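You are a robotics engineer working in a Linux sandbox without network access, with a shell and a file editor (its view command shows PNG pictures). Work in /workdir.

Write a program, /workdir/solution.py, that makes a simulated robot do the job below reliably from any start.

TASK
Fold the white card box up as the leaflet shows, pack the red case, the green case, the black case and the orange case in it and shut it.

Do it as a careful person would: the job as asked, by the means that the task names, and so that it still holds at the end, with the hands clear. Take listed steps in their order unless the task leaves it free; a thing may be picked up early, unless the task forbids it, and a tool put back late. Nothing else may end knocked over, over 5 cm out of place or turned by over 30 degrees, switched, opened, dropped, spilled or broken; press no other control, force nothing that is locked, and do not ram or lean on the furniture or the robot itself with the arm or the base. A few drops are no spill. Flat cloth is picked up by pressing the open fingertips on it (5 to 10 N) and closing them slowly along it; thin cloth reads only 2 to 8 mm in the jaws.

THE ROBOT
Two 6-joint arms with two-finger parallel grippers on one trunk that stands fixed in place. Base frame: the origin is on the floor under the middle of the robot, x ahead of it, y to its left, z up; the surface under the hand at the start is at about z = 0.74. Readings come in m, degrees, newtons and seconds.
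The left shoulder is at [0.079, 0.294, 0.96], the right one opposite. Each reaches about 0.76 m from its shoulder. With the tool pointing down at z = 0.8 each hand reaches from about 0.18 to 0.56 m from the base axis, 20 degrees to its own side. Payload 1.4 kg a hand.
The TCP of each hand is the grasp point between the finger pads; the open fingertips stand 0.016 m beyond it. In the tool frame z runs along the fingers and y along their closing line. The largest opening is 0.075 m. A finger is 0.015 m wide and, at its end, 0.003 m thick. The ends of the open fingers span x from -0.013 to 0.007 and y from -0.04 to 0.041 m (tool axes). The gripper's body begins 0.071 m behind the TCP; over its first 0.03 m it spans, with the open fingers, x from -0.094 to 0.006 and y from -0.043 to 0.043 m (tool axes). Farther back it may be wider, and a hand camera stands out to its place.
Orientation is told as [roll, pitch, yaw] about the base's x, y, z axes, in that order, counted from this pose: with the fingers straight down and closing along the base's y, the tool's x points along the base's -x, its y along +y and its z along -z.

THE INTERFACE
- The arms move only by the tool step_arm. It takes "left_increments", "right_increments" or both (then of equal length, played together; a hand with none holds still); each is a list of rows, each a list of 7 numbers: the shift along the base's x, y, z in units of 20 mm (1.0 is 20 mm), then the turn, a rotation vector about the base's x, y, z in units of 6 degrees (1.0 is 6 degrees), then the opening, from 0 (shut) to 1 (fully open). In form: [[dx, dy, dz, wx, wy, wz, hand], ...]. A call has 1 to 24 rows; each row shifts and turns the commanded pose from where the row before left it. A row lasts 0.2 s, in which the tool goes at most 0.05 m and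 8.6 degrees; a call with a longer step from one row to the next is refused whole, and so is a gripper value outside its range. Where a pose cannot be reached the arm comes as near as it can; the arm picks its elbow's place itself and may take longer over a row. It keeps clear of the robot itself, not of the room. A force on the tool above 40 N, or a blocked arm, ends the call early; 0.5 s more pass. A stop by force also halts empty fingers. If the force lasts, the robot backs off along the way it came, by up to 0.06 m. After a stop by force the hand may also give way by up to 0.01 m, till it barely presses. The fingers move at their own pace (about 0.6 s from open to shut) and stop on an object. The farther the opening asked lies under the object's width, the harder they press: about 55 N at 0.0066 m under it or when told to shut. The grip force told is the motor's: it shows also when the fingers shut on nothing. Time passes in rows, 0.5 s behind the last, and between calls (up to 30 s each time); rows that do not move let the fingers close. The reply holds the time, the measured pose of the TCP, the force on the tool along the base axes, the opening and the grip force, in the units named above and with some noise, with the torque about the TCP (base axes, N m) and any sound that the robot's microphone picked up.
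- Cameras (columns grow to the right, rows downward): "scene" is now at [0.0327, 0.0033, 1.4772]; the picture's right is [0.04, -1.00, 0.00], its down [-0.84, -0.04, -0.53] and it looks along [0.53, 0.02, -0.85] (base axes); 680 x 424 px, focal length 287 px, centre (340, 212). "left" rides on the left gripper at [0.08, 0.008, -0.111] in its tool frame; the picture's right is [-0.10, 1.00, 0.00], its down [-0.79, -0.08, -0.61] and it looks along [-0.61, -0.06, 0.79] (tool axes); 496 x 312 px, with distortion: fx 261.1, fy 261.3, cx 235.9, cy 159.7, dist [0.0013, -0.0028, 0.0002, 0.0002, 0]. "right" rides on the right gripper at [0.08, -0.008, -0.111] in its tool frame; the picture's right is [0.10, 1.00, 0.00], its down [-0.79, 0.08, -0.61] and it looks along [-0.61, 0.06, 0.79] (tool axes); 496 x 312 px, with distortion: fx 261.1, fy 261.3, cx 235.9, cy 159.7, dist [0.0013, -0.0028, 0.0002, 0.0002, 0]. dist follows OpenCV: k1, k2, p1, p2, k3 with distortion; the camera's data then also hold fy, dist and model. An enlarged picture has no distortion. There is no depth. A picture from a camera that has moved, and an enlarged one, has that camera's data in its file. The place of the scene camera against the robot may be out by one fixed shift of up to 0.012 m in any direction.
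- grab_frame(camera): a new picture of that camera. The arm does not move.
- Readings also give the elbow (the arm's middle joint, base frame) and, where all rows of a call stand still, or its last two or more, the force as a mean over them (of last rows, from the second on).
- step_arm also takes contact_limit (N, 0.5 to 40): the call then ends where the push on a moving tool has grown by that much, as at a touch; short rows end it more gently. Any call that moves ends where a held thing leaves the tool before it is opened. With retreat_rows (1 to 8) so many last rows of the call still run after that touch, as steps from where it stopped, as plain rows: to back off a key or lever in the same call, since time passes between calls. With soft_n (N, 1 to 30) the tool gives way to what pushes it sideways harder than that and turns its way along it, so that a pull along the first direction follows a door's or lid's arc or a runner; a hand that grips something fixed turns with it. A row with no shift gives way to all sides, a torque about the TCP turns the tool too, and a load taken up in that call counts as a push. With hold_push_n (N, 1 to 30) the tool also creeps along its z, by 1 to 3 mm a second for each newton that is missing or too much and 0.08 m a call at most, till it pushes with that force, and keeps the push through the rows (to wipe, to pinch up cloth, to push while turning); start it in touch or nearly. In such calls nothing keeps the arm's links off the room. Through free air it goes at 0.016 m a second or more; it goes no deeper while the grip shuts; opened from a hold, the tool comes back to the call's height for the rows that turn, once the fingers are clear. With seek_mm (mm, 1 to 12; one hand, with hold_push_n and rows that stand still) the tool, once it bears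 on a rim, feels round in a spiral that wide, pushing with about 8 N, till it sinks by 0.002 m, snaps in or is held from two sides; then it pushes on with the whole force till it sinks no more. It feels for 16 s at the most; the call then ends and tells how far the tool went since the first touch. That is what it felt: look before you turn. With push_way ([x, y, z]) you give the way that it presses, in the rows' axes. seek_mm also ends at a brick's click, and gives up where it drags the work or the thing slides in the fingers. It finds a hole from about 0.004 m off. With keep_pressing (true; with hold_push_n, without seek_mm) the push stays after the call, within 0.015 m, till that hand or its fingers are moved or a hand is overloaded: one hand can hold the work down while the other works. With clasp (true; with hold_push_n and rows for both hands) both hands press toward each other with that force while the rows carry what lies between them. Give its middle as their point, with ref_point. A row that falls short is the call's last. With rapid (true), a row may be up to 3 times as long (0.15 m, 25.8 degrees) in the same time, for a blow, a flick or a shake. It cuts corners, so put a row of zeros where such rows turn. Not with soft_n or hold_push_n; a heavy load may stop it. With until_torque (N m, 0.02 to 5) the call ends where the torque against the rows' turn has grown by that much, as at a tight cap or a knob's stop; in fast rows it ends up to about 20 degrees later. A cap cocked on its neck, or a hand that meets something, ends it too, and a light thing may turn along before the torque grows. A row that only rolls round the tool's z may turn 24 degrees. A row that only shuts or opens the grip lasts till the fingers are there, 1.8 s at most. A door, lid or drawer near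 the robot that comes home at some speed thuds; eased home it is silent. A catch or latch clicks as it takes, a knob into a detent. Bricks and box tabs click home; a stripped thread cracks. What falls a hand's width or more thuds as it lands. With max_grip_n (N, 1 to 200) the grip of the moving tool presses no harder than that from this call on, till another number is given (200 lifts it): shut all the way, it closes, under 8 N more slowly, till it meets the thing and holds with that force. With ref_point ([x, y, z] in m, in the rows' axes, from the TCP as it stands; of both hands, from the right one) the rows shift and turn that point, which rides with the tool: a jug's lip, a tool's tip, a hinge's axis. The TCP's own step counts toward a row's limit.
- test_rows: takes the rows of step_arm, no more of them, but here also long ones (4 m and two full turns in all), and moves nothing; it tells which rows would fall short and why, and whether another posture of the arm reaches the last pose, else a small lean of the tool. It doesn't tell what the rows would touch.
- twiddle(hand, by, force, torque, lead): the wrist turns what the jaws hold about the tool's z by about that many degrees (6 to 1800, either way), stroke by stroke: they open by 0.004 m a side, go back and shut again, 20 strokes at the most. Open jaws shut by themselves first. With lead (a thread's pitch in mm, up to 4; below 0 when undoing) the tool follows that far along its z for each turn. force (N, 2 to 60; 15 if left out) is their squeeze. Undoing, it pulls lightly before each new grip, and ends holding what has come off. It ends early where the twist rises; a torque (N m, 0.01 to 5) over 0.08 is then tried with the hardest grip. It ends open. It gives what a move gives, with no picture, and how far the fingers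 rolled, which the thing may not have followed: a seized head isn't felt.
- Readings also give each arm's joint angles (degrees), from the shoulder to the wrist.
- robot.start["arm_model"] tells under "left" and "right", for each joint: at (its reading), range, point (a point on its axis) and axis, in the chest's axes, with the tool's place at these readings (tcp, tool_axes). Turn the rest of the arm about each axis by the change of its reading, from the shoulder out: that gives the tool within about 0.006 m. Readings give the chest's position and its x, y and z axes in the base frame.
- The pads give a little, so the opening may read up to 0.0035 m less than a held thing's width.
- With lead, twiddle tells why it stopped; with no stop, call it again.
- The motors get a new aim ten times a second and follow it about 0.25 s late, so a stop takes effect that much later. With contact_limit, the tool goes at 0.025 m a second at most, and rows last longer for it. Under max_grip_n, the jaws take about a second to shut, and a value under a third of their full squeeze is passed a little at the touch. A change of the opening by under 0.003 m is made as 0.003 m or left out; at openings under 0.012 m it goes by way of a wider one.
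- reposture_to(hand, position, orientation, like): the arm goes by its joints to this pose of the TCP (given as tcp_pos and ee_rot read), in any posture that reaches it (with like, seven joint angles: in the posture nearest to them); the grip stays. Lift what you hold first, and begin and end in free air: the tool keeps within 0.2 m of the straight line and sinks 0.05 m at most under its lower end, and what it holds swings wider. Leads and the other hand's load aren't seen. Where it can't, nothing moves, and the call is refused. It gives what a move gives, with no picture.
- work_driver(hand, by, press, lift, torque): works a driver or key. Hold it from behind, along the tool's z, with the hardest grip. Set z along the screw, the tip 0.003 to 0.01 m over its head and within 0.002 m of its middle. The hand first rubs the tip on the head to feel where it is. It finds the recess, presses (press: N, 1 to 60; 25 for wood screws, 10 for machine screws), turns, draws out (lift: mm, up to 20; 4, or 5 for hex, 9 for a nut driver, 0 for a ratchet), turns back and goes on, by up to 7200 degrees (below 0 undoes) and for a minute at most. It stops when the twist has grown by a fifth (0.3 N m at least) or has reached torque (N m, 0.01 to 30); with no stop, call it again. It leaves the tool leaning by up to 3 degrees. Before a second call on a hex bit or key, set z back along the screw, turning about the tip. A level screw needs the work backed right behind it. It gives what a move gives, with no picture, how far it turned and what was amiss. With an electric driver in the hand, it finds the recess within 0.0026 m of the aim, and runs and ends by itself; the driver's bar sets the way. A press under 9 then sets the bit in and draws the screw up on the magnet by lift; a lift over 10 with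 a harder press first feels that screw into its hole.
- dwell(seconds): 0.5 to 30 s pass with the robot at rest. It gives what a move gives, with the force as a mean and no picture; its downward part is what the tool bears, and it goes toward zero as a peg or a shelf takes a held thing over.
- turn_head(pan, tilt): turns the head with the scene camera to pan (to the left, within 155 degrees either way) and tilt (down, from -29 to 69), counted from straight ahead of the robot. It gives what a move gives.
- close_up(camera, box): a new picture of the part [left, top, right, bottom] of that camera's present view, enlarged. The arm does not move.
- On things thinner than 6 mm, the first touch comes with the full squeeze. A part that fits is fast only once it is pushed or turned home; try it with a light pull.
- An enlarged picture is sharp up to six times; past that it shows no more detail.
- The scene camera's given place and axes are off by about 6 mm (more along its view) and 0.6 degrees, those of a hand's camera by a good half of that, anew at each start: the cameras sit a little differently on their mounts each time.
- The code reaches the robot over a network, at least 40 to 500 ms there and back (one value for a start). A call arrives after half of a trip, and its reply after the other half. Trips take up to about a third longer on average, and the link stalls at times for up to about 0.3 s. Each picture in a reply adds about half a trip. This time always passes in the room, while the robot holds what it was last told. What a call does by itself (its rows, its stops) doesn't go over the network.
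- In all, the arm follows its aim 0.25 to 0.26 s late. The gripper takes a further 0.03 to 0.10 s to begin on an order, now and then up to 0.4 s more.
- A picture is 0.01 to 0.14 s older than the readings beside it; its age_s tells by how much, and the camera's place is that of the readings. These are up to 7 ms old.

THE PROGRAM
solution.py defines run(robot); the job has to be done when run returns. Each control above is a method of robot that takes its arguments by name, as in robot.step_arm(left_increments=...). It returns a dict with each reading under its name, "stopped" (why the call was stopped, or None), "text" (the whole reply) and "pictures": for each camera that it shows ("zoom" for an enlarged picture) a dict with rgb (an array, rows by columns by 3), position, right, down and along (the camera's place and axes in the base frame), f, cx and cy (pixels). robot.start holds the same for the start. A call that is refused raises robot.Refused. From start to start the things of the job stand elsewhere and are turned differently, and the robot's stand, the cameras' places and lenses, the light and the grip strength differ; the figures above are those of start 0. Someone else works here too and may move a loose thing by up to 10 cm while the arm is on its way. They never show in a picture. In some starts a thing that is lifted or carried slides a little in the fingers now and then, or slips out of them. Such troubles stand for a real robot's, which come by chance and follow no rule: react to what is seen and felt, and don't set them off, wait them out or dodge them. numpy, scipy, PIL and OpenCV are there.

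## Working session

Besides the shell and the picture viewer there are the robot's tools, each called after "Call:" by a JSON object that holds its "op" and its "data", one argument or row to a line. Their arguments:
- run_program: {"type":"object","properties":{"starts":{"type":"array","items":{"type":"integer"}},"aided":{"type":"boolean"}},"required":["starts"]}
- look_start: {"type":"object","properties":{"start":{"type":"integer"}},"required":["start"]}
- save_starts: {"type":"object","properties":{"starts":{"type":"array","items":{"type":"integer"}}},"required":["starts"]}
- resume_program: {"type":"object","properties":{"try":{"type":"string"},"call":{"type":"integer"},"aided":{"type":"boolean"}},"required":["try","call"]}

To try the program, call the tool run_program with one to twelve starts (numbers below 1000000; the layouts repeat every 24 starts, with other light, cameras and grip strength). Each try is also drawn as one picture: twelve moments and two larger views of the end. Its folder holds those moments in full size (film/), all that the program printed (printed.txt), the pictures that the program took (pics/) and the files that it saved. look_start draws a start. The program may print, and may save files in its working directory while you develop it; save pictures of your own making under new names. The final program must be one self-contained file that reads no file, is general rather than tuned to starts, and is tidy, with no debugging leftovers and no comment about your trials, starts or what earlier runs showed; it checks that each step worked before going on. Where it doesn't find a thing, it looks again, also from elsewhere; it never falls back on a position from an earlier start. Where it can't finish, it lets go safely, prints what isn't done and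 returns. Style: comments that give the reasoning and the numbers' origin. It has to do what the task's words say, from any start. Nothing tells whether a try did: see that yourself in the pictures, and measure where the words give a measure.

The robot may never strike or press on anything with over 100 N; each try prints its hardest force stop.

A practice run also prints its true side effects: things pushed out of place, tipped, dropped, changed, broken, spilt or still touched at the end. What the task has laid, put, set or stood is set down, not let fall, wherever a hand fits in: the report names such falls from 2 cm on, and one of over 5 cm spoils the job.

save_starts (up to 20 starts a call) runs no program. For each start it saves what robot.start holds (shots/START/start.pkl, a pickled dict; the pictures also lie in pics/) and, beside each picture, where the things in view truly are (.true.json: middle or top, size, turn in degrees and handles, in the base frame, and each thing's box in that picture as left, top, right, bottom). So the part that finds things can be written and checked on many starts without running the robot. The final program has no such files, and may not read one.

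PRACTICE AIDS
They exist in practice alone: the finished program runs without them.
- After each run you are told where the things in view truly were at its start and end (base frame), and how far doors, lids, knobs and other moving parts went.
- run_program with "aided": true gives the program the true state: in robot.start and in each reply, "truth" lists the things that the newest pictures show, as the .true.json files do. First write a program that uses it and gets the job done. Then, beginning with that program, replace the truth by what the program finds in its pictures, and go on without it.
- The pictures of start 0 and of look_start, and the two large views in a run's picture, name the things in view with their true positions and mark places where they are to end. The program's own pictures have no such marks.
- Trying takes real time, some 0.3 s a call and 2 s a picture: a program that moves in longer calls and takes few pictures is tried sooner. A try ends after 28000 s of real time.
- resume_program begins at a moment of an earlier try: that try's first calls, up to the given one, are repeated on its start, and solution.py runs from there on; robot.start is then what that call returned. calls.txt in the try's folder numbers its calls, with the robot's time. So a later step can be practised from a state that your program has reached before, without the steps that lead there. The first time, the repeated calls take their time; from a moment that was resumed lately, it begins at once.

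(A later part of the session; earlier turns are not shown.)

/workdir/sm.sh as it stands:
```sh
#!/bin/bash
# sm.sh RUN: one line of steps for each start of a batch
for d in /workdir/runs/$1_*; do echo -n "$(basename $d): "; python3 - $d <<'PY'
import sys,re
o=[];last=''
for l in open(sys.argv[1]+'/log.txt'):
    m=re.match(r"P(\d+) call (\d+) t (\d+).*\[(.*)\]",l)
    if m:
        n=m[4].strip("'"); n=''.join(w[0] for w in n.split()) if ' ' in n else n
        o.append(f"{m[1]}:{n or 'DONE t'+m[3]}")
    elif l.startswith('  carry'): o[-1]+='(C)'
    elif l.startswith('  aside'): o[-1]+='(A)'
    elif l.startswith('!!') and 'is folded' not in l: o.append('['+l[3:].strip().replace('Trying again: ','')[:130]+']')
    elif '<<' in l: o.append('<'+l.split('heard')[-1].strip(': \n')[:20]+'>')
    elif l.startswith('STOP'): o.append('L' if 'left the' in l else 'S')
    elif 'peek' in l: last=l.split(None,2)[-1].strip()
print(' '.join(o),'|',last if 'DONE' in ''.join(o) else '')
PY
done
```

Call:
{"op": "run_program", "data": {
  "starts": [10,13,15,2,0,1,3,6,7,9],
  "aided": true
}}

```text
start 10: the program ran to its end; ended at 1126 s after 753 calls; force stops 0; side effects: none; picture: runs/113_start10/film.png
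truly, at the start (base frame, m): white card box middle [0.478, 0.107, 0.741], turned -90.0 degrees; red case middle [0.612, 0.307, 0.749], turned -174.0 degrees; white card box inside top [0.48, 0.107, 0.743], turned -90.0 degrees; green case middle [0.484, 0.32, 0.749], turned 71.0 degrees; black case middle [0.453, -0.168, 0.749], turned -104.0 degrees; orange case middle [0.638, -0.156, 0.749], turned -28.0 degrees; white card box right front ear middle [0.393, -0.001, 0.741], turned to -0.0 degrees (shut 90.0, open 0.0); white card box inner wall middle [0.346, 0.107, 0.741], turned to 0.0 degrees (shut 90.0, open 0.0); white card box wall top middle [0.37, 0.107, 0.741], turned to -0.0 degrees (shut 90.0, open 0.0); white card box front wall middle [0.395, 0.107, 0.741], turned to -0.0 degrees (shut 90.0, open 0.0); white card box right side middle [0.479, -0.001, 0.741], turned to 0.0 degrees (shut 90.0, open 0.0); white card box left front ear middle [0.393, 0.215, 0.741], turned to -0.0 degrees (shut 90.0, open 0.0); slim brass core middle [0.44, -0.28, 0.751], turned -90.0 degrees; white card box right back ear middle [0.561, -0.001, 0.741], turned to 0.0 degrees (shut 90.0, open 0.0); white card box back wall middle [0.562, 0.107, 0.741], turned to -0.0 degrees (shut 90.0, open 0.0); white card box left side middle [0.478, 0.215, 0.741], turned to 0.0 degrees (shut 90.0, open 0.0)
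truly, at the end (base frame, m): white card box middle [0.42, 0.018, 0.741], turned -2.0 degrees; red case middle [0.45, -0.002, 0.752], turned 88.0 degrees; white card box inside top [0.42, 0.019, 0.743], turned -2.0 degrees; green case middle [0.392, 0.049, 0.752], turned -1.0 degrees; orange case middle [0.452, 0.043, 0.752], turned 73.0 degrees; pressure plate middle [0.425, -0.45, 0.744], turned -90.0 degrees; stout brass core middle [0.44, -0.34, 0.751], turned -90.0 degrees; slim brass core middle [0.44, -0.28, 0.751], turned -90.0 degrees; thumb nut middle [0.44, -0.565, 0.747], turned -90.0 degrees; yellow mould half middle [0.53, -0.31, 0.748], turned -90.0 degrees; thumb nut middle [0.44, -0.63, 0.747], turned -90.0 degrees; mould clamp middle [0.56, -0.45, 0.776], turned -90.0 degrees; white card box left back ear middle [0.36, 0.078, 0.763], turned to 89.3 degrees (shut 90.0, open 0.0); pink mould half middle [0.53, -0.595, 0.748], turned -90.0 degrees; white card box back wall middle [0.422, 0.08, 0.763], turned to 87.3 degrees (shut 90.0, open 0.0); brass sprue bush middle [0.62, -0.31, 0.762], turned -90.0 degrees
truly, parts that move: white card box right front ear turns from 90 (shut) to 0 (open) degrees: -0 at the start, -0.5 to 136.5 on the way, 89.5 at the end; white card box inner wall turns from 90 (shut) to 0 (open) degrees: 0 at the start, 0 to 110.3 on the way, 86.3 at the end; white card box wall top turns from 90 (shut) to 0 (open) degrees: -0 at the start, -0 to 97.8 on the way, 92.9 at the end; white card box front wall turns from 90 (shut) to 0 (open) degrees: -0 at the start, -0 to 90.9 on the way, 89.3 at the end; white card box right side turns from 90 (shut) to 0 (open) degrees: 0 at the start, 0 to 134.4 on the way, 89.7 at the end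; white card box left front ear turns from 90 (shut) to 0 (open) degrees: -0 at the start, -0 to 142.9 on the way, 89.5 at the end; white card box right back ear turns from 90 (shut) to 0 (open) degrees: 0 at the start, -0.4 to 172 on the way, 89.3 at the end; white card box back wall turns from 90 (shut) to 0 (open) degrees: -0 at the start, -0.2 to 90.6 on the way, 87.3 at the end
The box is folded, packed and shut.

start 13: the program ran to its end; ended at 1171 s after 788 calls; force stops 0; side effects: none; picture: runs/113_start13/film.png
truly, at the start (base frame, m): white card box middle [0.343, -0.139, 0.741], turned -124.0 degrees; red case middle [0.527, 0.135, 0.749], turned 175.0 degrees; white card box inside top [0.345, -0.14, 0.743], turned -124.0 degrees; green case middle [0.552, -0.001, 0.749], turned 69.0 degrees; black case middle [0.275, -0.356, 0.749], turned 38.0 degrees; orange case middle [0.372, -0.361, 0.749], turned 104.0 degrees; white card box right side middle [0.283, -0.229, 0.741], turned to 0.0 degrees (shut 90.0, open 0.0); white card box right back ear middle [0.351, -0.275, 0.741], turned to 0.0 degrees (shut 90.0, open 0.0); white card box right front ear middle [0.212, -0.181, 0.741], turned to -0.0 degrees (shut 90.0, open 0.0); slim brass core middle [0.29, -0.43, 0.751], turned -90.0 degrees; white card box right lid wing middle [0.424, -0.312, 0.741], turned to 0.0 degrees (shut 90.0, open 0.0); white card box back wall middle [0.412, -0.186, 0.741], turned to -0.0 degrees (shut 90.0, open 0.0); white card box front wall middle [0.274, -0.092, 0.741], turned to -0.0 degrees (shut 90.0, open 0.0); stout brass core middle [0.29, -0.49, 0.751], turned -90.0 degrees; white card box wall top middle [0.254, -0.079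, 0.741], turned to -0.0 degrees (shut 90.0, open 0.0); yellow mould half middle [0.38, -0.46, 0.748], turned -90.0 degrees
truly, at the end (base frame, m): white card box middle [0.368, 0.02, 0.741], turned -1.0 degrees; red case middle [0.401, 0.043, 0.752], turned 179.0 degrees; white card box inside top [0.368, 0.022, 0.743], turned -1.0 degrees; green case middle [0.343, 0.044, 0.752], turned 89.0 degrees; slim brass core middle [0.29, -0.43, 0.751], turned -90.0 degrees; stout brass core middle [0.29, -0.49, 0.751], turned -90.0 degrees; yellow mould half middle [0.38, -0.46, 0.748], turned -90.0 degrees; brass sprue bush middle [0.47, -0.46, 0.762], turned -90.0 degrees; bush block middle [0.47, -0.46, 0.75], turned -90.0 degrees; pressure plate middle [0.275, -0.6, 0.744], turned -90.0 degrees; mould clamp middle [0.41, -0.6, 0.776], turned -90.0 degrees; white card box left back ear middle [0.308, 0.08, 0.763], turned to 89.3 degrees (shut 90.0, open 0.0); white card box back wall middle [0.37, 0.083, 0.763], turned to 87.3 degrees (shut 90.0, open 0.0); white card box right back ear middle [0.432, 0.077, 0.763], turned to 89.3 degrees (shut 90.0, open 0.0); white card box left lid wing middle [0.286, 0.027, 0.766], turned to 90.2 degrees (shut 90.0, open 0.0); white card box lid middle [0.368, 0.027, 0.781], turned to 95.8 degrees (shut 90.0, open 0.0)
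truly, parts that move: white card box right side turns from 90 (shut) to 0 (open) degrees: 0 at the start, 0 to 134.3 on the way, 89.7 at the end; white card box right back ear turns from 90 (shut) to 0 (open) degrees: 0 at the start, -0.3 to 172 on the way, 89.3 at the end; white card box right front ear turns from 90 (shut) to 0 (open) degrees: -0 at the start, -0.3 to 144.4 on the way, 89.5 at the end; white card box right lid wing turns from 90 (shut) to 0 (open) degrees: 0 at the start, 0 to 172 on the way, 92.7 at the end; white card box back wall turns from 90 (shut) to 0 (open) degrees: -0 at the start, -0.5 to 90.6 on the way, 87.3 at the end; white card box front wall turns from 90 (shut) to 0 (open) degrees: -0 at the start, -0 to 90.8 on the way, 89.3 at the end; white card box wall top turns from 90 (shut) to 0 (open) degrees: -0 at the start, -0 to 95.4 on the way, 93.8 at the end; white card box left front ear turns from 90 (shut) to 0 (open) degrees: -0 at the start, -0.4 to 133.9 on the way, 89.5 at the end
The box is folded, packed and shut.

start 15: the program ran to its end; ended at 1487 s after 800 calls; force stops 0; side effects: none; picture: runs/113_start15/film.png
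truly, at the start (base frame, m): white card box middle [0.45, 0.127, 0.741], turned -101.0 degrees; red case middle [0.357, 0.331, 0.749], turned -26.0 degrees; white card box inside top [0.452, 0.127, 0.743], turned -101.0 degrees; green case middle [0.627, 0.314, 0.749], turned 124.0 degrees; black case middle [0.319, -0.034, 0.749], turned 34.0 degrees; orange case middle [0.668, -0.112, 0.749], turned -118.0 degrees; white card box left front ear middle [0.387, 0.249, 0.741], turned to -0.0 degrees (shut 90.0, open 0.0); white card box right front ear middle [0.346, 0.037, 0.741], turned to -0.0 degrees (shut 90.0, open 0.0); white card box inner wall middle [0.32, 0.152, 0.741], turned to 0.0 degrees (shut 90.0, open 0.0); white card box wall top middle [0.344, 0.147, 0.741], turned to -0.0 degrees (shut 90.0, open 0.0); white card box front wall middle [0.368, 0.143, 0.741], turned to -0.0 degrees (shut 90.0, open 0.0); white card box left side middle [0.47, 0.233, 0.741], turned to 0.0 degrees (shut 90.0, open 0.0); white card box right side middle [0.43, 0.021, 0.741], turned to 0.0 degrees (shut 90.0, open 0.0); slim brass core middle [0.39, -0.23, 0.751], turned -90.0 degrees; white card box right back ear middle [0.511, 0.005, 0.741], turned to 0.0 degrees (shut 90.0, open 0.0); stout brass core middle [0.39, -0.29, 0.751], turned -90.0 degrees
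truly, at the end (base frame, m): white card box middle [0.421, 0.023, 0.741], turned -1.0 degrees; red case middle [0.388, 0.053, 0.752], turned -91.0 degrees; white card box inside top [0.421, 0.024, 0.743], turned -1.0 degrees; green case middle [0.448, -0.002, 0.752], turned -1.0 degrees; black case middle [0.392, 0.007, 0.752], turned 89.0 degrees; orange case middle [0.451, 0.05, 0.752], turned -1.0 degrees; pressure plate middle [0.375, -0.4, 0.744], turned -90.0 degrees; stout brass core middle [0.39, -0.29, 0.751], turned -90.0 degrees; thumb nut middle [0.39, -0.515, 0.747], turned -90.0 degrees; slim brass core middle [0.39, -0.23, 0.751], turned -90.0 degrees; thumb nut middle [0.39, -0.58, 0.747], turned -90.0 degrees; mould clamp middle [0.51, -0.4, 0.776], turned -90.0 degrees; yellow mould half middle [0.48, -0.26, 0.748], turned -90.0 degrees; pink mould half middle [0.48, -0.545, 0.748], turned -90.0 degrees; brass sprue bush middle [0.57, -0.26, 0.762], turned -90.0 degrees; white card box left back ear middle [0.36, 0.082, 0.763], turned to 89.3 degrees (shut 90.0, open 0.0)
truly, parts that move: white card box left front ear turns from 90 (shut) to 0 (open) degrees: -0 at the start, -0 to 145.6 on the way, 89.5 at the end; white card box right front ear turns from 90 (shut) to 0 (open) degrees: -0 at the start, -0 to 139.8 on the way, 89.5 at the end; white card box inner wall turns from 90 (shut) to 0 (open) degrees: 0 at the start, 0 to 108.9 on the way, 85.7 at the end; white card box wall top turns from 90 (shut) to 0 (open) degrees: -0 at the start, -0 to 97.8 on the way, 93.6 at the end; white card box front wall turns from 90 (shut) to 0 (open) degrees: -0 at the start, -0 to 90.6 on the way, 89.3 at the end; white card box left side turns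 from 90 (shut) to 0 (open) degrees: 0 at the start, 0 to 131.5 on the way, 89.7 at the end; white card box right side turns from 90 (shut) to 0 (open) degrees: 0 at the start, 0 to 133.9 on the way, 89.6 at the end; white card box right back ear turns from 90 (shut) to 0 (open) degrees: 0 at the start, 0 to 172 on the way, 89.3 at the end
Trying again: the black case has been moved
The box is folded, packed and shut.

start 2: the program ran to its end; ended at 1503 s after 993 calls; force stops 0; side effects: none; picture: runs/113_start2/film.png
truly, at the start (base frame, m): white card box middle [0.483, -0.074, 0.741], turned 39.0 degrees; red case middle [0.587, 0.096, 0.749], turned -85.0 degrees; white card box inside top [0.482, -0.073, 0.743], turned 39.0 degrees; green case middle [0.735, 0.075, 0.749], turned 168.0 degrees; black case middle [0.44, -0.269, 0.749], turned 146.0 degrees; orange case middle [0.333, -0.302, 0.749], turned -1.0 degrees; white card box left front ear middle [0.453, -0.208, 0.741], turned to -0.0 degrees (shut 90.0, open 0.0); slim brass core middle [0.39, -0.38, 0.751], turned -90.0 degrees; white card box left side middle [0.399, -0.142, 0.741], turned to 0.0 degrees (shut 90.0, open 0.0); stout brass core middle [0.39, -0.44, 0.751], turned -90.0 degrees; yellow mould half middle [0.48, -0.41, 0.748], turned -90.0 degrees; white card box left back ear middle [0.347, -0.077, 0.741], turned to 0.0 degrees (shut 90.0, open 0.0); white card box front wall middle [0.535, -0.139, 0.741], turned to -0.0 degrees (shut 90.0, open 0.0); white card box wall top middle [0.551, -0.158, 0.741], turned to -0.0 degrees (shut 90.0, open 0.0); white card box inner wall middle [0.566, -0.177, 0.741], turned to 0.0 degrees (shut 90.0, open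 0.0); bush block middle [0.57, -0.41, 0.75], turned -90.0 degrees
truly, at the end (base frame, m): white card box middle [0.423, 0.011, 0.741], turned -5.0 degrees; red case middle [0.395, 0.042, 0.752], turned 175.0 degrees; white card box inside top [0.423, 0.013, 0.743], turned -5.0 degrees; green case middle [0.45, -0.013, 0.752], turned 84.0 degrees; black case middle [0.391, -0.008, 0.752], turned -95.0 degrees; slim brass core middle [0.39, -0.38, 0.751], turned -90.0 degrees; stout brass core middle [0.39, -0.44, 0.751], turned -90.0 degrees; pressure plate middle [0.375, -0.55, 0.744], turned -90.0 degrees; yellow mould half middle [0.48, -0.41, 0.748], turned -90.0 degrees; mould clamp middle [0.51, -0.55, 0.776], turned -90.0 degrees; brass sprue bush middle [0.57, -0.41, 0.762], turned -90.0 degrees; thumb nut middle [0.39, -0.665, 0.747], turned -90.0 degrees; bush block middle [0.57, -0.41, 0.75], turned -90.0 degrees; white card box left back ear middle [0.366, 0.075, 0.763], turned to 89.3 degrees (shut 90.0, open 0.0); thumb nut middle [0.39, -0.73, 0.747], turned -90.0 degrees; white card box back wall middle [0.428, 0.074, 0.763], turned to 87.3 degrees (shut 90.0, open 0.0)
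truly, parts that move: white card box left front ear turns from 90 (shut) to 0 (open) degrees: -0 at the start, -0.7 to 149.6 on the way, 89.5 at the end; white card box left side turns from 90 (shut) to 0 (open) degrees: 0 at the start, 0 to 134.5 on the way, 89.8 at the end; white card box left back ear turns from 90 (shut) to 0 (open) degrees: 0 at the start, -0.7 to 170.9 on the way, 89.3 at the end; white card box front wall turns from 90 (shut) to 0 (open) degrees: -0 at the start, -0 to 90.7 on the way, 89.3 at the end; white card box wall top turns from 90 (shut) to 0 (open) degrees: -0 at the start, -0 to 97.8 on the way, 93.8 at the end; white card box inner wall turns from 90 (shut) to 0 (open) degrees: 0 at the start, 0 to 108.7 on the way, 85.3 at the end; white card box lid flap turns from 90 (shut) to 0 (open) degrees: 0 at the start, 0 to 116.6 on the way, 83.6 at the end; white card box right lid wing turns from 90 (shut) to 0 (open) degrees: 0 at the start, 0 to 172 on the way, 92 at the end
Trying again: the fingers missed the side wall
Trying again: a move was cut short: right hand out of reach, approached as far as the arm can: row 3 (row 3: the arm would meet the other arm; short by 0.016 m and 2.0 degrees)
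Trying again: the red case has been moved
The box is folded, packed and shut.

start 0: the program ran to its end; ended at 1149 s after 787 calls; force stops 0; side effects: none; picture: runs/113_start0/film.png
truly, at the start (base frame, m): white card box middle [0.471, 0.06, 0.741], turned 78.0 degrees; red case middle [0.391, 0.29, 0.749], turned 112.0 degrees; white card box inside top [0.469, 0.061, 0.743], turned 78.0 degrees; green case middle [0.471, 0.317, 0.749], turned -115.0 degrees; black case middle [0.466, -0.195, 0.749], turned -148.0 degrees; orange case middle [0.369, -0.135, 0.749], turned -36.0 degrees; white card box right lid wing middle [0.33, 0.189, 0.741], turned to 0.0 degrees (shut 90.0, open 0.0); pressure plate middle [0.325, -0.45, 0.744], turned -90.0 degrees; thumb nut middle [0.34, -0.565, 0.747], turned -90.0 degrees; white card box right back ear middle [0.411, 0.183, 0.741], turned to 0.0 degrees (shut 90.0, open 0.0); mould clamp middle [0.46, -0.45, 0.776], turned -90.0 degrees; white card box lid middle [0.313, 0.093, 0.741], turned to -0.0 degrees (shut 90.0, open 0.0); pink mould half middle [0.43, -0.595, 0.748], turned -90.0 degrees; stout brass core middle [0.34, -0.34, 0.751], turned -90.0 degrees; thumb nut middle [0.34, -0.63, 0.747], turned -90.0 degrees; white card box back wall middle [0.389, 0.077, 0.741], turned to -0.0 degrees (shut 90.0, open 0.0)
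truly, at the end (base frame, m): white card box middle [0.378, 0.026, 0.741], turned 1.0 degrees; red case middle [0.41, 0.055, 0.752], turned 91.0 degrees; white card box inside top [0.378, 0.028, 0.743], turned 1.0 degrees; green case middle [0.349, 0.056, 0.752], turned 180.0 degrees; black case middle [0.409, 0.008, 0.752], turned -90.0 degrees; stout brass core middle [0.34, -0.34, 0.751], turned -90.0 degrees; pressure plate middle [0.325, -0.45, 0.744], turned -90.0 degrees; slim brass core middle [0.34, -0.28, 0.751], turned -90.0 degrees; thumb nut middle [0.34, -0.565, 0.747], turned -90.0 degrees; yellow mould half middle [0.43, -0.31, 0.748], turned -90.0 degrees; mould clamp middle [0.46, -0.45, 0.776], turned -90.0 degrees; thumb nut middle [0.34, -0.63, 0.747], turned -90.0 degrees; brass sprue bush middle [0.52, -0.31, 0.762], turned -90.0 degrees; pink mould half middle [0.43, -0.595, 0.748], turned -90.0 degrees; bush block middle [0.52, -0.31, 0.75], turned -90.0 degrees; white card box left back ear middle [0.315, 0.084, 0.763], turned to 89.3 degrees (shut 90.0, open 0.0)
truly, parts that move: white card box right lid wing turns from 90 (shut) to 0 (open) degrees: 0 at the start, 0 to 172 on the way, 91.2 at the end; white card box right back ear turns from 90 (shut) to 0 (open) degrees: 0 at the start, -0.3 to 172 on the way, 89.3 at the end; white card box lid turns from 90 (shut) to 0 (open) degrees: -0 at the start, -0 to 96 on the way, 96 at the end; white card box back wall turns from 90 (shut) to 0 (open) degrees: -0 at the start, -0.2 to 90.6 on the way, 87.3 at the end; white card box right side turns from 90 (shut) to 0 (open) degrees: 0 at the start, 0 to 134.3 on the way, 89.7 at the end; white card box left back ear turns from 90 (shut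) to 0 (open) degrees: 0 at the start, 0 to 172 on the way, 89.3 at the end; white card box lid flap turns from 90 (shut) to 0 (open) degrees: 0 at the start, 0 to 105.6 on the way, 83.4 at the end; white card box left lid wing turns from 90 (shut) to 0 (open) degrees: 0 at the start, 0 to 172 on the way, 92.6 at the end
The box is folded, packed and shut.

start 1: the program ran to its end; ended at 1786 s after 964 calls; force stops 0; side effects: none; picture: runs/113_start1/film.png
truly, at the start (base frame, m): white card box middle [0.43, 0.041, 0.741], turned -80.0 degrees; red case middle [0.338, 0.214, 0.749], turned 14.0 degrees; white card box inside top [0.432, 0.041, 0.743], turned -80.0 degrees; green case middle [0.409, 0.305, 0.749], turned -96.0 degrees; black case middle [0.335, -0.193, 0.749], turned -61.0 degrees; orange case middle [0.5, -0.164, 0.749], turned 130.0 degrees; white card box left front ear middle [0.327, 0.132, 0.741], turned to -0.0 degrees (shut 90.0, open 0.0); white card box left side middle [0.411, 0.147, 0.741], turned to 0.0 degrees (shut 90.0, open 0.0); white card box left back ear middle [0.492, 0.162, 0.741], turned to 0.0 degrees (shut 90.0, open 0.0); white card box front wall middle [0.348, 0.026, 0.741], turned to -0.0 degrees (shut 90.0, open 0.0); white card box wall top middle [0.324, 0.021, 0.741], turned to -0.0 degrees (shut 90.0, open 0.0); white card box inner wall middle [0.3, 0.017, 0.741], turned to 0.0 degrees (shut 90.0, open 0.0); white card box right front ear middle [0.366, -0.081, 0.741], turned to -0.0 degrees (shut 90.0, open 0.0); white card box back wall middle [0.512, 0.056, 0.741], turned to -0.0 degrees (shut 90.0, open 0.0); white card box left lid wing middle [0.574, 0.167, 0.741],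 turned to 0.0 degrees (shut 90.0, open 0.0); white card box right side middle [0.45, -0.066, 0.741], turned to 0.0 degrees (shut 90.0, open 0.0)
truly, at the end (base frame, m): white card box middle [0.429, 0.02, 0.741], turned -4.0 degrees; red case middle [0.402, 0.052, 0.752], turned -5.0 degrees; white card box inside top [0.43, 0.022, 0.743], turned -4.0 degrees; green case middle [0.461, 0.047, 0.752], turned -94.0 degrees; black case middle [0.393, 0.003, 0.752], turned -4.0 degrees; orange case middle [0.459, -0.003, 0.752], turned 86.0 degrees; pressure plate middle [0.375, -0.45, 0.744], turned -90.0 degrees; stout brass core middle [0.39, -0.34, 0.751], turned -90.0 degrees; slim brass core middle [0.39, -0.28, 0.751], turned -90.0 degrees; thumb nut middle [0.39, -0.565, 0.747], turned -90.0 degrees; yellow mould half middle [0.48, -0.31, 0.748], turned -90.0 degrees; mould clamp middle [0.51, -0.45, 0.776], turned -90.0 degrees; thumb nut middle [0.39, -0.63, 0.747], turned -90.0 degrees; pink mould half middle [0.48, -0.595, 0.748], turned -90.0 degrees; brass sprue bush middle [0.57, -0.31, 0.762], turned -90.0 degrees; bush block middle [0.57, -0.31, 0.75], turned -90.0 degrees
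truly, parts that move: white card box left front ear turns from 90 (shut) to 0 (open) degrees: -0 at the start, -0.3 to 139.2 on the way, 89.5 at the end; white card box left side turns from 90 (shut) to 0 (open) degrees: 0 at the start, 0 to 134.3 on the way, 89.7 at the end; white card box left back ear turns from 90 (shut) to 0 (open) degrees: 0 at the start, -0.3 to 172 on the way, 89.3 at the end; white card box front wall turns from 90 (shut) to 0 (open) degrees: -0 at the start, -0 to 90.9 on the way, 89.3 at the end; white card box wall top turns from 90 (shut) to 0 (open) degrees: -0 at the start, -0 to 97.9 on the way, 93.8 at the end; white card box inner wall turns from 90 (shut) to 0 (open) degrees: 0 at the start, 0 to 108.2 on the way, 85.2 at the end; white card box right front ear turns from 90 (shut) to 0 (open) degrees: -0 at the start, -0 to 138.1 on the way, 89.5 at the end; white card box back wall turns from 90 (shut) to 0 (open) degrees: -0 at the start, -0.4 to 90.6 on the way, 87.3 at the end
Trying again: a move was cut short: stopped in row 1 (left hand): the arm was blocked; the commanded pose is now the measured one
Trying again: the right hand can't reach [0.46 0.   0.8 ]
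The box is folded, packed and shut.

start 3: the program ran to its end; ended at 1221 s after 719 calls; force stops 0; side effects: none; picture: runs/113_start3/film.png
truly, at the start (base frame, m): white card box middle [0.461, -0.013, 0.741], turned -110.0 degrees; red case middle [0.374, 0.185, 0.749], turned 82.0 degrees; white card box inside top [0.463, -0.014, 0.743], turned -110.0 degrees; green case middle [0.584, 0.141, 0.749], turned 146.0 degrees; black case middle [0.373, -0.266, 0.749], turned -115.0 degrees; orange case middle [0.32, -0.186, 0.749], turned 106.0 degrees; white card box inner wall middle [0.336, 0.032, 0.741], turned to 0.0 degrees (shut 90.0, open 0.0); white card box wall top middle [0.359, 0.024, 0.741], turned to -0.0 degrees (shut 90.0, open 0.0); white card box front wall middle [0.383, 0.015, 0.741], turned to -0.0 degrees (shut 90.0, open 0.0); white card box left front ear middle [0.417, 0.117, 0.741], turned to -0.0 degrees (shut 90.0, open 0.0); white card box right front ear middle [0.344, -0.086, 0.741], turned to -0.0 degrees (shut 90.0, open 0.0); white card box left side middle [0.498, 0.089, 0.741], turned to 0.0 degrees (shut 90.0, open 0.0); white card box right side middle [0.424, -0.115, 0.741], turned to 0.0 degrees (shut 90.0, open 0.0); white card box right back ear middle [0.502, -0.143, 0.741], turned to 0.0 degrees (shut 90.0, open 0.0); white card box back wall middle [0.539, -0.041, 0.741], turned to -0.0 degrees (shut 90.0, open 0.0); white card box left back ear middle [0.575, 0.06, 0.741], turned to 0.0 degrees (shut 90.0, open 0.0)
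truly, at the end (base frame, m): white card box middle [0.377, 0.014, 0.741], turned -2.0 degrees; red case middle [0.349, 0.044, 0.752], turned 88.0 degrees; white card box inside top [0.377, 0.015, 0.743], turned -2.0 degrees; green case middle [0.407, 0.04, 0.752], turned 88.0 degrees; slim brass core middle [0.34, -0.38, 0.751], turned -90.0 degrees; stout brass core middle [0.34, -0.44, 0.751], turned -90.0 degrees; yellow mould half middle [0.43, -0.41, 0.748], turned -90.0 degrees; pressure plate middle [0.325, -0.55, 0.744], turned -90.0 degrees; brass sprue bush middle [0.52, -0.41, 0.762], turned -90.0 degrees; mould clamp middle [0.46, -0.55, 0.776], turned -90.0 degrees; bush block middle [0.52, -0.41, 0.75], turned -90.0 degrees; thumb nut middle [0.34, -0.665, 0.747], turned -90.0 degrees; white card box left back ear middle [0.316, 0.074, 0.763], turned to 89.3 degrees (shut 90.0, open 0.0); white card box back wall middle [0.379, 0.076, 0.763], turned to 87.3 degrees (shut 90.0, open 0.0); pink mould half middle [0.43, -0.695, 0.748], turned -90.0 degrees; white card box wall top middle [0.375, -0.045, 0.784], turned to 93.9 degrees (shut 90.0, open 0.0)
truly, parts that move: white card box inner wall turns from 90 (shut) to 0 (open) degrees: 0 at the start, 0 to 108.8 on the way, 85.2 at the end; white card box wall top turns from 90 (shut) to 0 (open) degrees: -0 at the start, -0 to 97.8 on the way, 93.9 at the end; white card box front wall turns from 90 (shut) to 0 (open) degrees: -0 at the start, -0 to 90.6 on the way, 89.3 at the end; white card box left front ear turns from 90 (shut) to 0 (open) degrees: -0 at the start, -1.4 to 145.4 on the way, 89.5 at the end; white card box right front ear turns from 90 (shut) to 0 (open) degrees: -0 at the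 start, -0.4 to 143.9 on the way, 89.5 at the end; white card box left side turns from 90 (shut) to 0 (open) degrees: 0 at the start, 0 to 135 on the way, 89.7 at the end; white card box right side turns from 90 (shut) to 0 (open) degrees: 0 at the start, 0 to 134.3 on the way, 89.7 at the end; white card box right back ear turns from 90 (shut) to 0 (open) degrees: 0 at the start, -0.4 to 172 on the way, 89.3 at the end
The box is folded, packed and shut.

start 6: the program ran to its end; ended at 1425 s after 855 calls; force stops 0; side effects: none; picture: runs/113_start6/film.png
truly, at the start (base frame, m): white card box middle [0.385, 0.009, 0.741], turned -116.0 degrees; red case middle [0.24, 0.2, 0.749], turned -63.0 degrees; white card box inside top [0.387, 0.009, 0.743], turned -116.0 degrees; green case middle [0.502, 0.263, 0.749], turned 145.0 degrees; black case middle [0.341, -0.274, 0.749], turned 121.0 degrees; orange case middle [0.313, -0.19, 0.749], turned 151.0 degrees; white card box right back ear middle [0.413, -0.123, 0.741], turned to 0.0 degrees (shut 90.0, open 0.0); white card box right side middle [0.339, -0.088, 0.741], turned to 0.0 degrees (shut 90.0, open 0.0); white card box left front ear middle [0.355, 0.144, 0.741], turned to -0.0 degrees (shut 90.0, open 0.0); white card box right lid wing middle [0.491, -0.149, 0.741], turned to 0.0 degrees (shut 90.0, open 0.0); white card box wall top middle [0.288, 0.056, 0.741], turned to -0.0 degrees (shut 90.0, open 0.0); white card box inner wall middle [0.266, 0.067, 0.741], turned to 0.0 degrees (shut 90.0, open 0.0); white card box front wall middle [0.31, 0.045, 0.741], turned to -0.0 degrees (shut 90.0, open 0.0); white card box right front ear middle [0.262, -0.051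, 0.741], turned to -0.0 degrees (shut 90.0, open 0.0); slim brass core middle [0.29, -0.33, 0.751], turned -90.0 degrees; white card box left side middle [0.432, 0.107, 0.741], turned to 0.0 degrees (shut 90.0, open 0.0)
truly, at the end (base frame, m): white card box middle [0.364, 0.017, 0.741], turned -3.0 degrees; red case middle [0.338, 0.048, 0.752], turned 87.0 degrees; white card box inside top [0.365, 0.019, 0.743], turned -3.0 degrees; green case middle [0.396, 0.044, 0.752], turned 86.0 degrees; stout brass core middle [0.29, -0.39, 0.751], turned -90.0 degrees; slim brass core middle [0.29, -0.33, 0.751], turned -90.0 degrees; pressure plate middle [0.275, -0.5, 0.744], turned -90.0 degrees; yellow mould half middle [0.38, -0.36, 0.748], turned -90.0 degrees; mould clamp middle [0.41, -0.5, 0.776], turned -90.0 degrees; brass sprue bush middle [0.47, -0.36, 0.762], turned -90.0 degrees; bush block middle [0.47, -0.36, 0.75], turned -90.0 degrees; thumb nut middle [0.29, -0.615, 0.747], turned -90.0 degrees; pink mould half middle [0.38, -0.645, 0.748], turned -90.0 degrees; thumb nut middle [0.29, -0.68, 0.747], turned -90.0 degrees; white card box left back ear middle [0.305, 0.079, 0.763], turned to 89.3 degrees (shut 90.0, open 0.0); white card box back wall middle [0.368, 0.08, 0.763], turned to 87.3 degrees (shut 90.0, open 0.0)
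truly, parts that move: white card box right back ear turns from 90 (shut) to 0 (open) degrees: 0 at the start, 0 to 172 on the way, 89.3 at the end; white card box right side turns from 90 (shut) to 0 (open) degrees: 0 at the start, 0 to 129 on the way, 89.5 at the end; white card box left front ear turns from 90 (shut) to 0 (open) degrees: -0 at the start, -0 to 143.8 on the way, 89.5 at the end; white card box right lid wing turns from 90 (shut) to 0 (open) degrees: 0 at the start, 0 to 172 on the way, 92.2 at the end; white card box wall top turns from 90 (shut) to 0 (open) degrees: -0 at the start, -0 to 97.7 on the way, 94.6 at the end; white card box inner wall turns from 90 (shut) to 0 (open) degrees: 0 at the start, 0 to 108.8 on the way, 84.4 at the end; white card box front wall turns from 90 (shut) to 0 (open) degrees: -0 at the start, -0.3 to 90.9 on the way, 89.4 at the end; white card box right front ear turns from 90 (shut) to 0 (open) degrees: -0 at the start, -0 to 144.4 on the way, 89.5 at the end
Trying again: the green case has been moved
Trying again: the finger slipped off the left wing
The box is folded, packed and shut.

start 7: the program ran to its end; ended at 1390 s after 741 calls; force stops 0; side effects: none; picture: runs/113_start7/film.png
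truly, at the start (base frame, m): white card box middle [0.456, -0.019, 0.741], turned -58.0 degrees; red case middle [0.42, 0.233, 0.749], turned -92.0 degrees; white card box inside top [0.458, -0.019, 0.743], turned -58.0 degrees; green case middle [0.505, 0.239, 0.749], turned 131.0 degrees; black case middle [0.48, -0.301, 0.749], turned -161.0 degrees; orange case middle [0.283, -0.281, 0.749], turned 86.0 degrees; white card box right front ear middle [0.44, -0.156, 0.741], turned to -0.0 degrees (shut 90.0, open 0.0); white card box left front ear middle [0.327, 0.028, 0.741], turned to -0.0 degrees (shut 90.0, open 0.0); white card box left side middle [0.399, 0.073, 0.741], turned to 0.0 degrees (shut 90.0, open 0.0); white card box inner wall middle [0.343, -0.089, 0.741], turned to 0.0 degrees (shut 90.0, open 0.0); white card box wall top middle [0.364, -0.076, 0.741], turned to -0.0 degrees (shut 90.0, open 0.0); white card box front wall middle [0.385, -0.063, 0.741], turned to -0.0 degrees (shut 90.0, open 0.0); white card box left back ear middle [0.47, 0.116, 0.741], turned to 0.0 degrees (shut 90.0, open 0.0); white card box right side middle [0.513, -0.112, 0.741], turned to 0.0 degrees (shut 90.0, open 0.0); slim brass core middle [0.34, -0.38, 0.751], turned -90.0 degrees; white card box back wall middle [0.527, 0.024, 0.741], turned to -0.0 degrees (shut 90.0, open 0.0)
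truly, at the end (base frame, m): white card box middle [0.381, 0.015, 0.741], turned -1.0 degrees; red case middle [0.412, 0.046, 0.752], turned -91.0 degrees; white card box inside top [0.381, 0.016, 0.743], turned -1.0 degrees; green case middle [0.35, 0.046, 0.752], turned 89.0 degrees; slim brass core middle [0.34, -0.38, 0.751], turned -90.0 degrees; stout brass core middle [0.34, -0.44, 0.751], turned -90.0 degrees; yellow mould half middle [0.43, -0.41, 0.748], turned -90.0 degrees; pressure plate middle [0.325, -0.55, 0.744], turned -90.0 degrees; brass sprue bush middle [0.52, -0.41, 0.762], turned -90.0 degrees; mould clamp middle [0.46, -0.55, 0.776], turned -90.0 degrees; bush block middle [0.52, -0.41, 0.75], turned -90.0 degrees; thumb nut middle [0.34, -0.665, 0.747], turned -90.0 degrees; white card box left back ear middle [0.32, 0.074, 0.763], turned to 89.4 degrees (shut 90.0, open 0.0); white card box back wall middle [0.382, 0.077, 0.763], turned to 87.3 degrees (shut 90.0, open 0.0); pink mould half middle [0.43, -0.695, 0.748], turned -90.0 degrees; white card box wall top middle [0.379, -0.044, 0.784], turned to 93.3 degrees (shut 90.0, open 0.0)
truly, parts that move: white card box right front ear turns from 90 (shut) to 0 (open) degrees: -0 at the start, -0 to 141.7 on the way, 89.5 at the end; white card box left front ear turns from 90 (shut) to 0 (open) degrees: -0 at the start, -0.5 to 137.9 on the way, 89.5 at the end; white card box left side turns from 90 (shut) to 0 (open) degrees: 0 at the start, 0 to 134.4 on the way, 89.7 at the end; white card box inner wall turns from 90 (shut) to 0 (open) degrees: 0 at the start, 0 to 109.3 on the way, 85.7 at the end; white card box wall top turns from 90 (shut) to 0 (open) degrees: -0 at the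 start, -0 to 97.6 on the way, 93.3 at the end; white card box front wall turns from 90 (shut) to 0 (open) degrees: -0 at the start, -0 to 90.6 on the way, 89.3 at the end; white card box left back ear turns from 90 (shut) to 0 (open) degrees: 0 at the start, -0.5 to 172 on the way, 89.4 at the end; white card box right side turns from 90 (shut) to 0 (open) degrees: 0 at the start, 0 to 133.5 on the way, 89.7 at the end
The box is folded, packed and shut.

start 9: the program ran to its end; ended at 1121 s after 771 calls; force stops 0; side effects: none; picture: runs/113_start9/film.png
truly, at the start (base frame, m): white card box middle [0.511, 0.047, 0.741], turned -67.0 degrees; red case middle [0.41, 0.266, 0.749], turned 153.0 degrees; white card box inside top [0.512, 0.048, 0.743], turned -67.0 degrees; green case middle [0.547, 0.305, 0.749], turned 119.0 degrees; black case middle [0.414, -0.133, 0.749], turned -78.0 degrees; orange case middle [0.642, -0.159, 0.749], turned -65.0 degrees; white card box inner wall middle [0.389, -0.005, 0.741], turned to 0.0 degrees (shut 90.0, open 0.0); white card box wall top middle [0.411, 0.004, 0.741], turned to -0.0 degrees (shut 90.0, open 0.0); white card box right front ear middle [0.475, -0.086, 0.741], turned to -0.0 degrees (shut 90.0, open 0.0); white card box front wall middle [0.434, 0.014, 0.741], turned to -0.0 degrees (shut 90.0, open 0.0); slim brass core middle [0.44, -0.28, 0.751], turned -90.0 degrees; white card box left front ear middle [0.39, 0.112, 0.741], turned to -0.0 degrees (shut 90.0, open 0.0); stout brass core middle [0.44, -0.34, 0.751], turned -90.0 degrees; white card box right side middle [0.553, -0.052, 0.741], turned to 0.0 degrees (shut 90.0, open 0.0); yellow mould half middle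 [0.53, -0.31, 0.748], turned -90.0 degrees; white card box left side middle [0.468, 0.146, 0.741], turned to 0.0 degrees (shut 90.0, open 0.0)
truly, at the end (base frame, m): white card box middle [0.419, 0.019, 0.741], turned -1.0 degrees; red case middle [0.389, 0.048, 0.752], turned 89.0 degrees; white card box inside top [0.419, 0.02, 0.743], turned -1.0 degrees; green case middle [0.448, -0.003, 0.752], turned 89.0 degrees; pressure plate middle [0.425, -0.45, 0.744], turned -90.0 degrees; stout brass core middle [0.44, -0.34, 0.751], turned -90.0 degrees; slim brass core middle [0.44, -0.28, 0.751], turned -90.0 degrees; thumb nut middle [0.44, -0.565, 0.747], turned -90.0 degrees; yellow mould half middle [0.53, -0.31, 0.748], turned -90.0 degrees; thumb nut middle [0.44, -0.63, 0.747], turned -90.0 degrees; mould clamp middle [0.56, -0.45, 0.776], turned -90.0 degrees; white card box left back ear middle [0.358, 0.078, 0.763], turned to 89.3 degrees (shut 90.0, open 0.0); pink mould half middle [0.53, -0.595, 0.748], turned -90.0 degrees; white card box back wall middle [0.42, 0.081, 0.763], turned to 87.3 degrees (shut 90.0, open 0.0); brass sprue bush middle [0.62, -0.31, 0.762], turned -90.0 degrees; bush block middle [0.62, -0.31, 0.75], turned -90.0 degrees
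truly, parts that move: white card box inner wall turns from 90 (shut) to 0 (open) degrees: 0 at the start, 0 to 109.6 on the way, 85.2 at the end; white card box wall top turns from 90 (shut) to 0 (open) degrees: -0 at the start, -0 to 97.8 on the way, 94 at the end; white card box right front ear turns from 90 (shut) to 0 (open) degrees: -0 at the start, -0.1 to 137.3 on the way, 89.5 at the end; white card box front wall turns from 90 (shut) to 0 (open) degrees: -0 at the start, -0 to 90.7 on the way, 89.3 at the end; white card box left front ear turns from 90 (shut) to 0 (open) degrees: -0 at the start, -0 to 138.3 on the way, 89.5 at the end; white card box right side turns from 90 (shut) to 0 (open) degrees: 0 at the start, 0 to 133.9 on the way, 89.7 at the end; white card box left side turns from 90 (shut) to 0 (open) degrees: 0 at the start, 0 to 131.9 on the way, 89.8 at the end; white card box left back ear turns from 90 (shut) to 0 (open) degrees: 0 at the start, 0 to 172 on the way, 89.3 at the end
The box is folded, packed and shut.
```

```bash
cd /workdir && ./sm.sh 113
```

```text
113_start0: 1:ls 2:rs(A) 3:rs(C) 4:rs 5:lfe 6:rfe 7:lbe 8:rbe 9:wt(A) 10:wt(A) 11:wt(C) 12:wt 13:fw <click, click> 14:rw 15:lw 16:lw 17:flap 18:red 19:green 20:black 21:orange 22:lid 23:DONE t1149 | fw=89 wt=94 iw=85 bw=87 lid=96 flap=83 lfe=90 lbe=89 rfe=90 rbe=89
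113_start1: 1:ls 2:rs(A) 3:rs(C) 4:rs 5:lfe 6:rfe 7:lbe 8:rbe 9:wt(A) 10:wt(A) 11:wt(C) 12:wt 13:fw <click, click> 14:rw 15:lw S [a move was cut short: stopped in row 1 (left hand): the arm was blocked; the commanded pose is now the measured one] 16:lw 17:lw 18:lw 19:flap 20:red 21:green 22:black 23:orange [the right hand can't reach [0.46 0.   0.8 ]] S 24:orange 25:lid 26:DONE t1785 | fw=89 wt=94 iw=85 bw=88 lid=96 flap=84 lfe=90 lbe=90 lw=94 rbe=90
113_start10: 1:ls 2:rs(A) 3:rs(C) 4:rs 5:lfe 6:rfe 7:lbe 8:rbe 9:wt(C) 10:wt 11:fw <click, click> 12:rw 13:lw(C) 14:lw 15:flap 16:red 17:green 18:black 19:orange 20:lid(C) 21:lid 22:DONE t1126 | fw=89 wt=93 iw=86 bw=87 lid=96 flap=83 lbe=89 rfe=90 rbe=89 rw=91
113_start13: 1:ls 2:rs(A) 3:rs(A) 4:rs(C) 5:rs 6:lfe 7:rfe 8:lbe 9:rbe 10:wt(C) 11:wt 12:fw <click, click> 13:rw 14:lw 15:flap 16:red 17:green 18:flap 19:black 20:orange 21:lid 22:DONE t1171 | fw=89 wt=94 iw=85 bw=87 lid=96 flap=84 lfe=90 lbe=90 rfe=90 rbe=90
113_start15: 1:ls 2:rs(A) [the black case has been moved] 3:rs(A) 4:rs(C) 5:rs 6:lfe 7:rfe 8:lbe 9:rbe 10:wt(C) 11:wt 12:fw(C) 13:fw(C) 14:fw <click, click> 15:rw 16:lw 17:lw 18:flap 19:red 20:green 21:black 22:orange 23:orange 24:lid 25:DONE t1486 | fw=89 wt=94 iw=86 bw=87 lid=96 flap=83 lbe=89 lw=95 rfe=90 rbe=89
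113_start2: 1:ls 2:rs(A) 3:rs(C) 4:rs 5:lfe 6:rfe 7:lbe 8:rbe 9:wt(C) [the fingers missed the side wall] 10:ls 11:wt(C) 12:wt 13:fw 14:tabs <click, click> 15:rw 16:lw S [a move was cut short: right hand out of reach, approached as far as the arm can: row 3 (row 3: the arm would meet the other arm; s] 17:lw 18:lw 19:flap 20:red [the red case has been moved] 21:red 22:green 23:green 24:green 25:green 26:green 27:black 28:orange 29:lid(C) 30:lid 31:DONE t1503 | fw=89 wt=94 iw=85 bw=87 lid=96 flap=83 lbe=89 lw=90 rfe=90 rbe=89
113_start3: 1:ls 2:rs(A) 3:rs(C) 4:rs 5:lfe 6:rfe 7:lbe 8:rbe 9:wt(A) 10:wt(C) 11:wt 12:fw <click, click> 13:rw 14:lw 15:flap 16:red 17:green 18:black 19:orange 20:lid 21:DONE t1220 | fw=89 wt=94 iw=85 bw=87 lid=96 flap=83 lfe=90 lbe=89 rbe=89 rw=92
113_start6: 1:ls 2:rs(C) 3:rs 4:lfe 5:lfe 6:rfe 7:rfe 8:lbe 9:rbe 10:wt(A) 11:wt(A) [the green case has been moved] 12:wt(A) 13:wt(A) 14:wt(C) 15:wt 16:fw <click, click> 17:rw 18:rw 19:lw 20:lw [the finger slipped off the left wing] S 21:lw 22:flap 23:red 24:green 25:black 26:orange 27:lid 28:DONE t1424 | fw=89 wt=95 iw=84 bw=87 lid=96 flap=83 lfe=90 lbe=89 rfe=90 rbe=89
113_start7: 1:ls 2:ls 3:rs(C) 4:rs 5:lfe 6:rfe 7:lbe 8:rbe 9:wt(A) 10:wt(A) 11:wt(C) 12:wt 13:fw <click, click> 14:rw 15:lw 16:flap 17:red 18:green 19:black 20:orange 21:lid 22:DONE t1388 | fw=89 wt=93 iw=86 bw=87 lid=96 flap=84 lfe=90 lbe=90 rfe=90 rbe=90
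113_start9: 1:ls 2:rs(A) 3:rs(C) 4:rs 5:lfe 6:rfe 7:lbe 8:rbe 9:wt(A) 10:wt(C) 11:wt 12:fw <click, click> 13:rw 14:lw(C) 15:lw 16:flap 17:red 18:green 19:black 20:orange 21:lid(C) 22:lid 23:DONE t1121 | fw=89 wt=94 iw=85 bw=87 lid=96 flap=83 lbe=89 lw=90 rbe=90 rw=89
```

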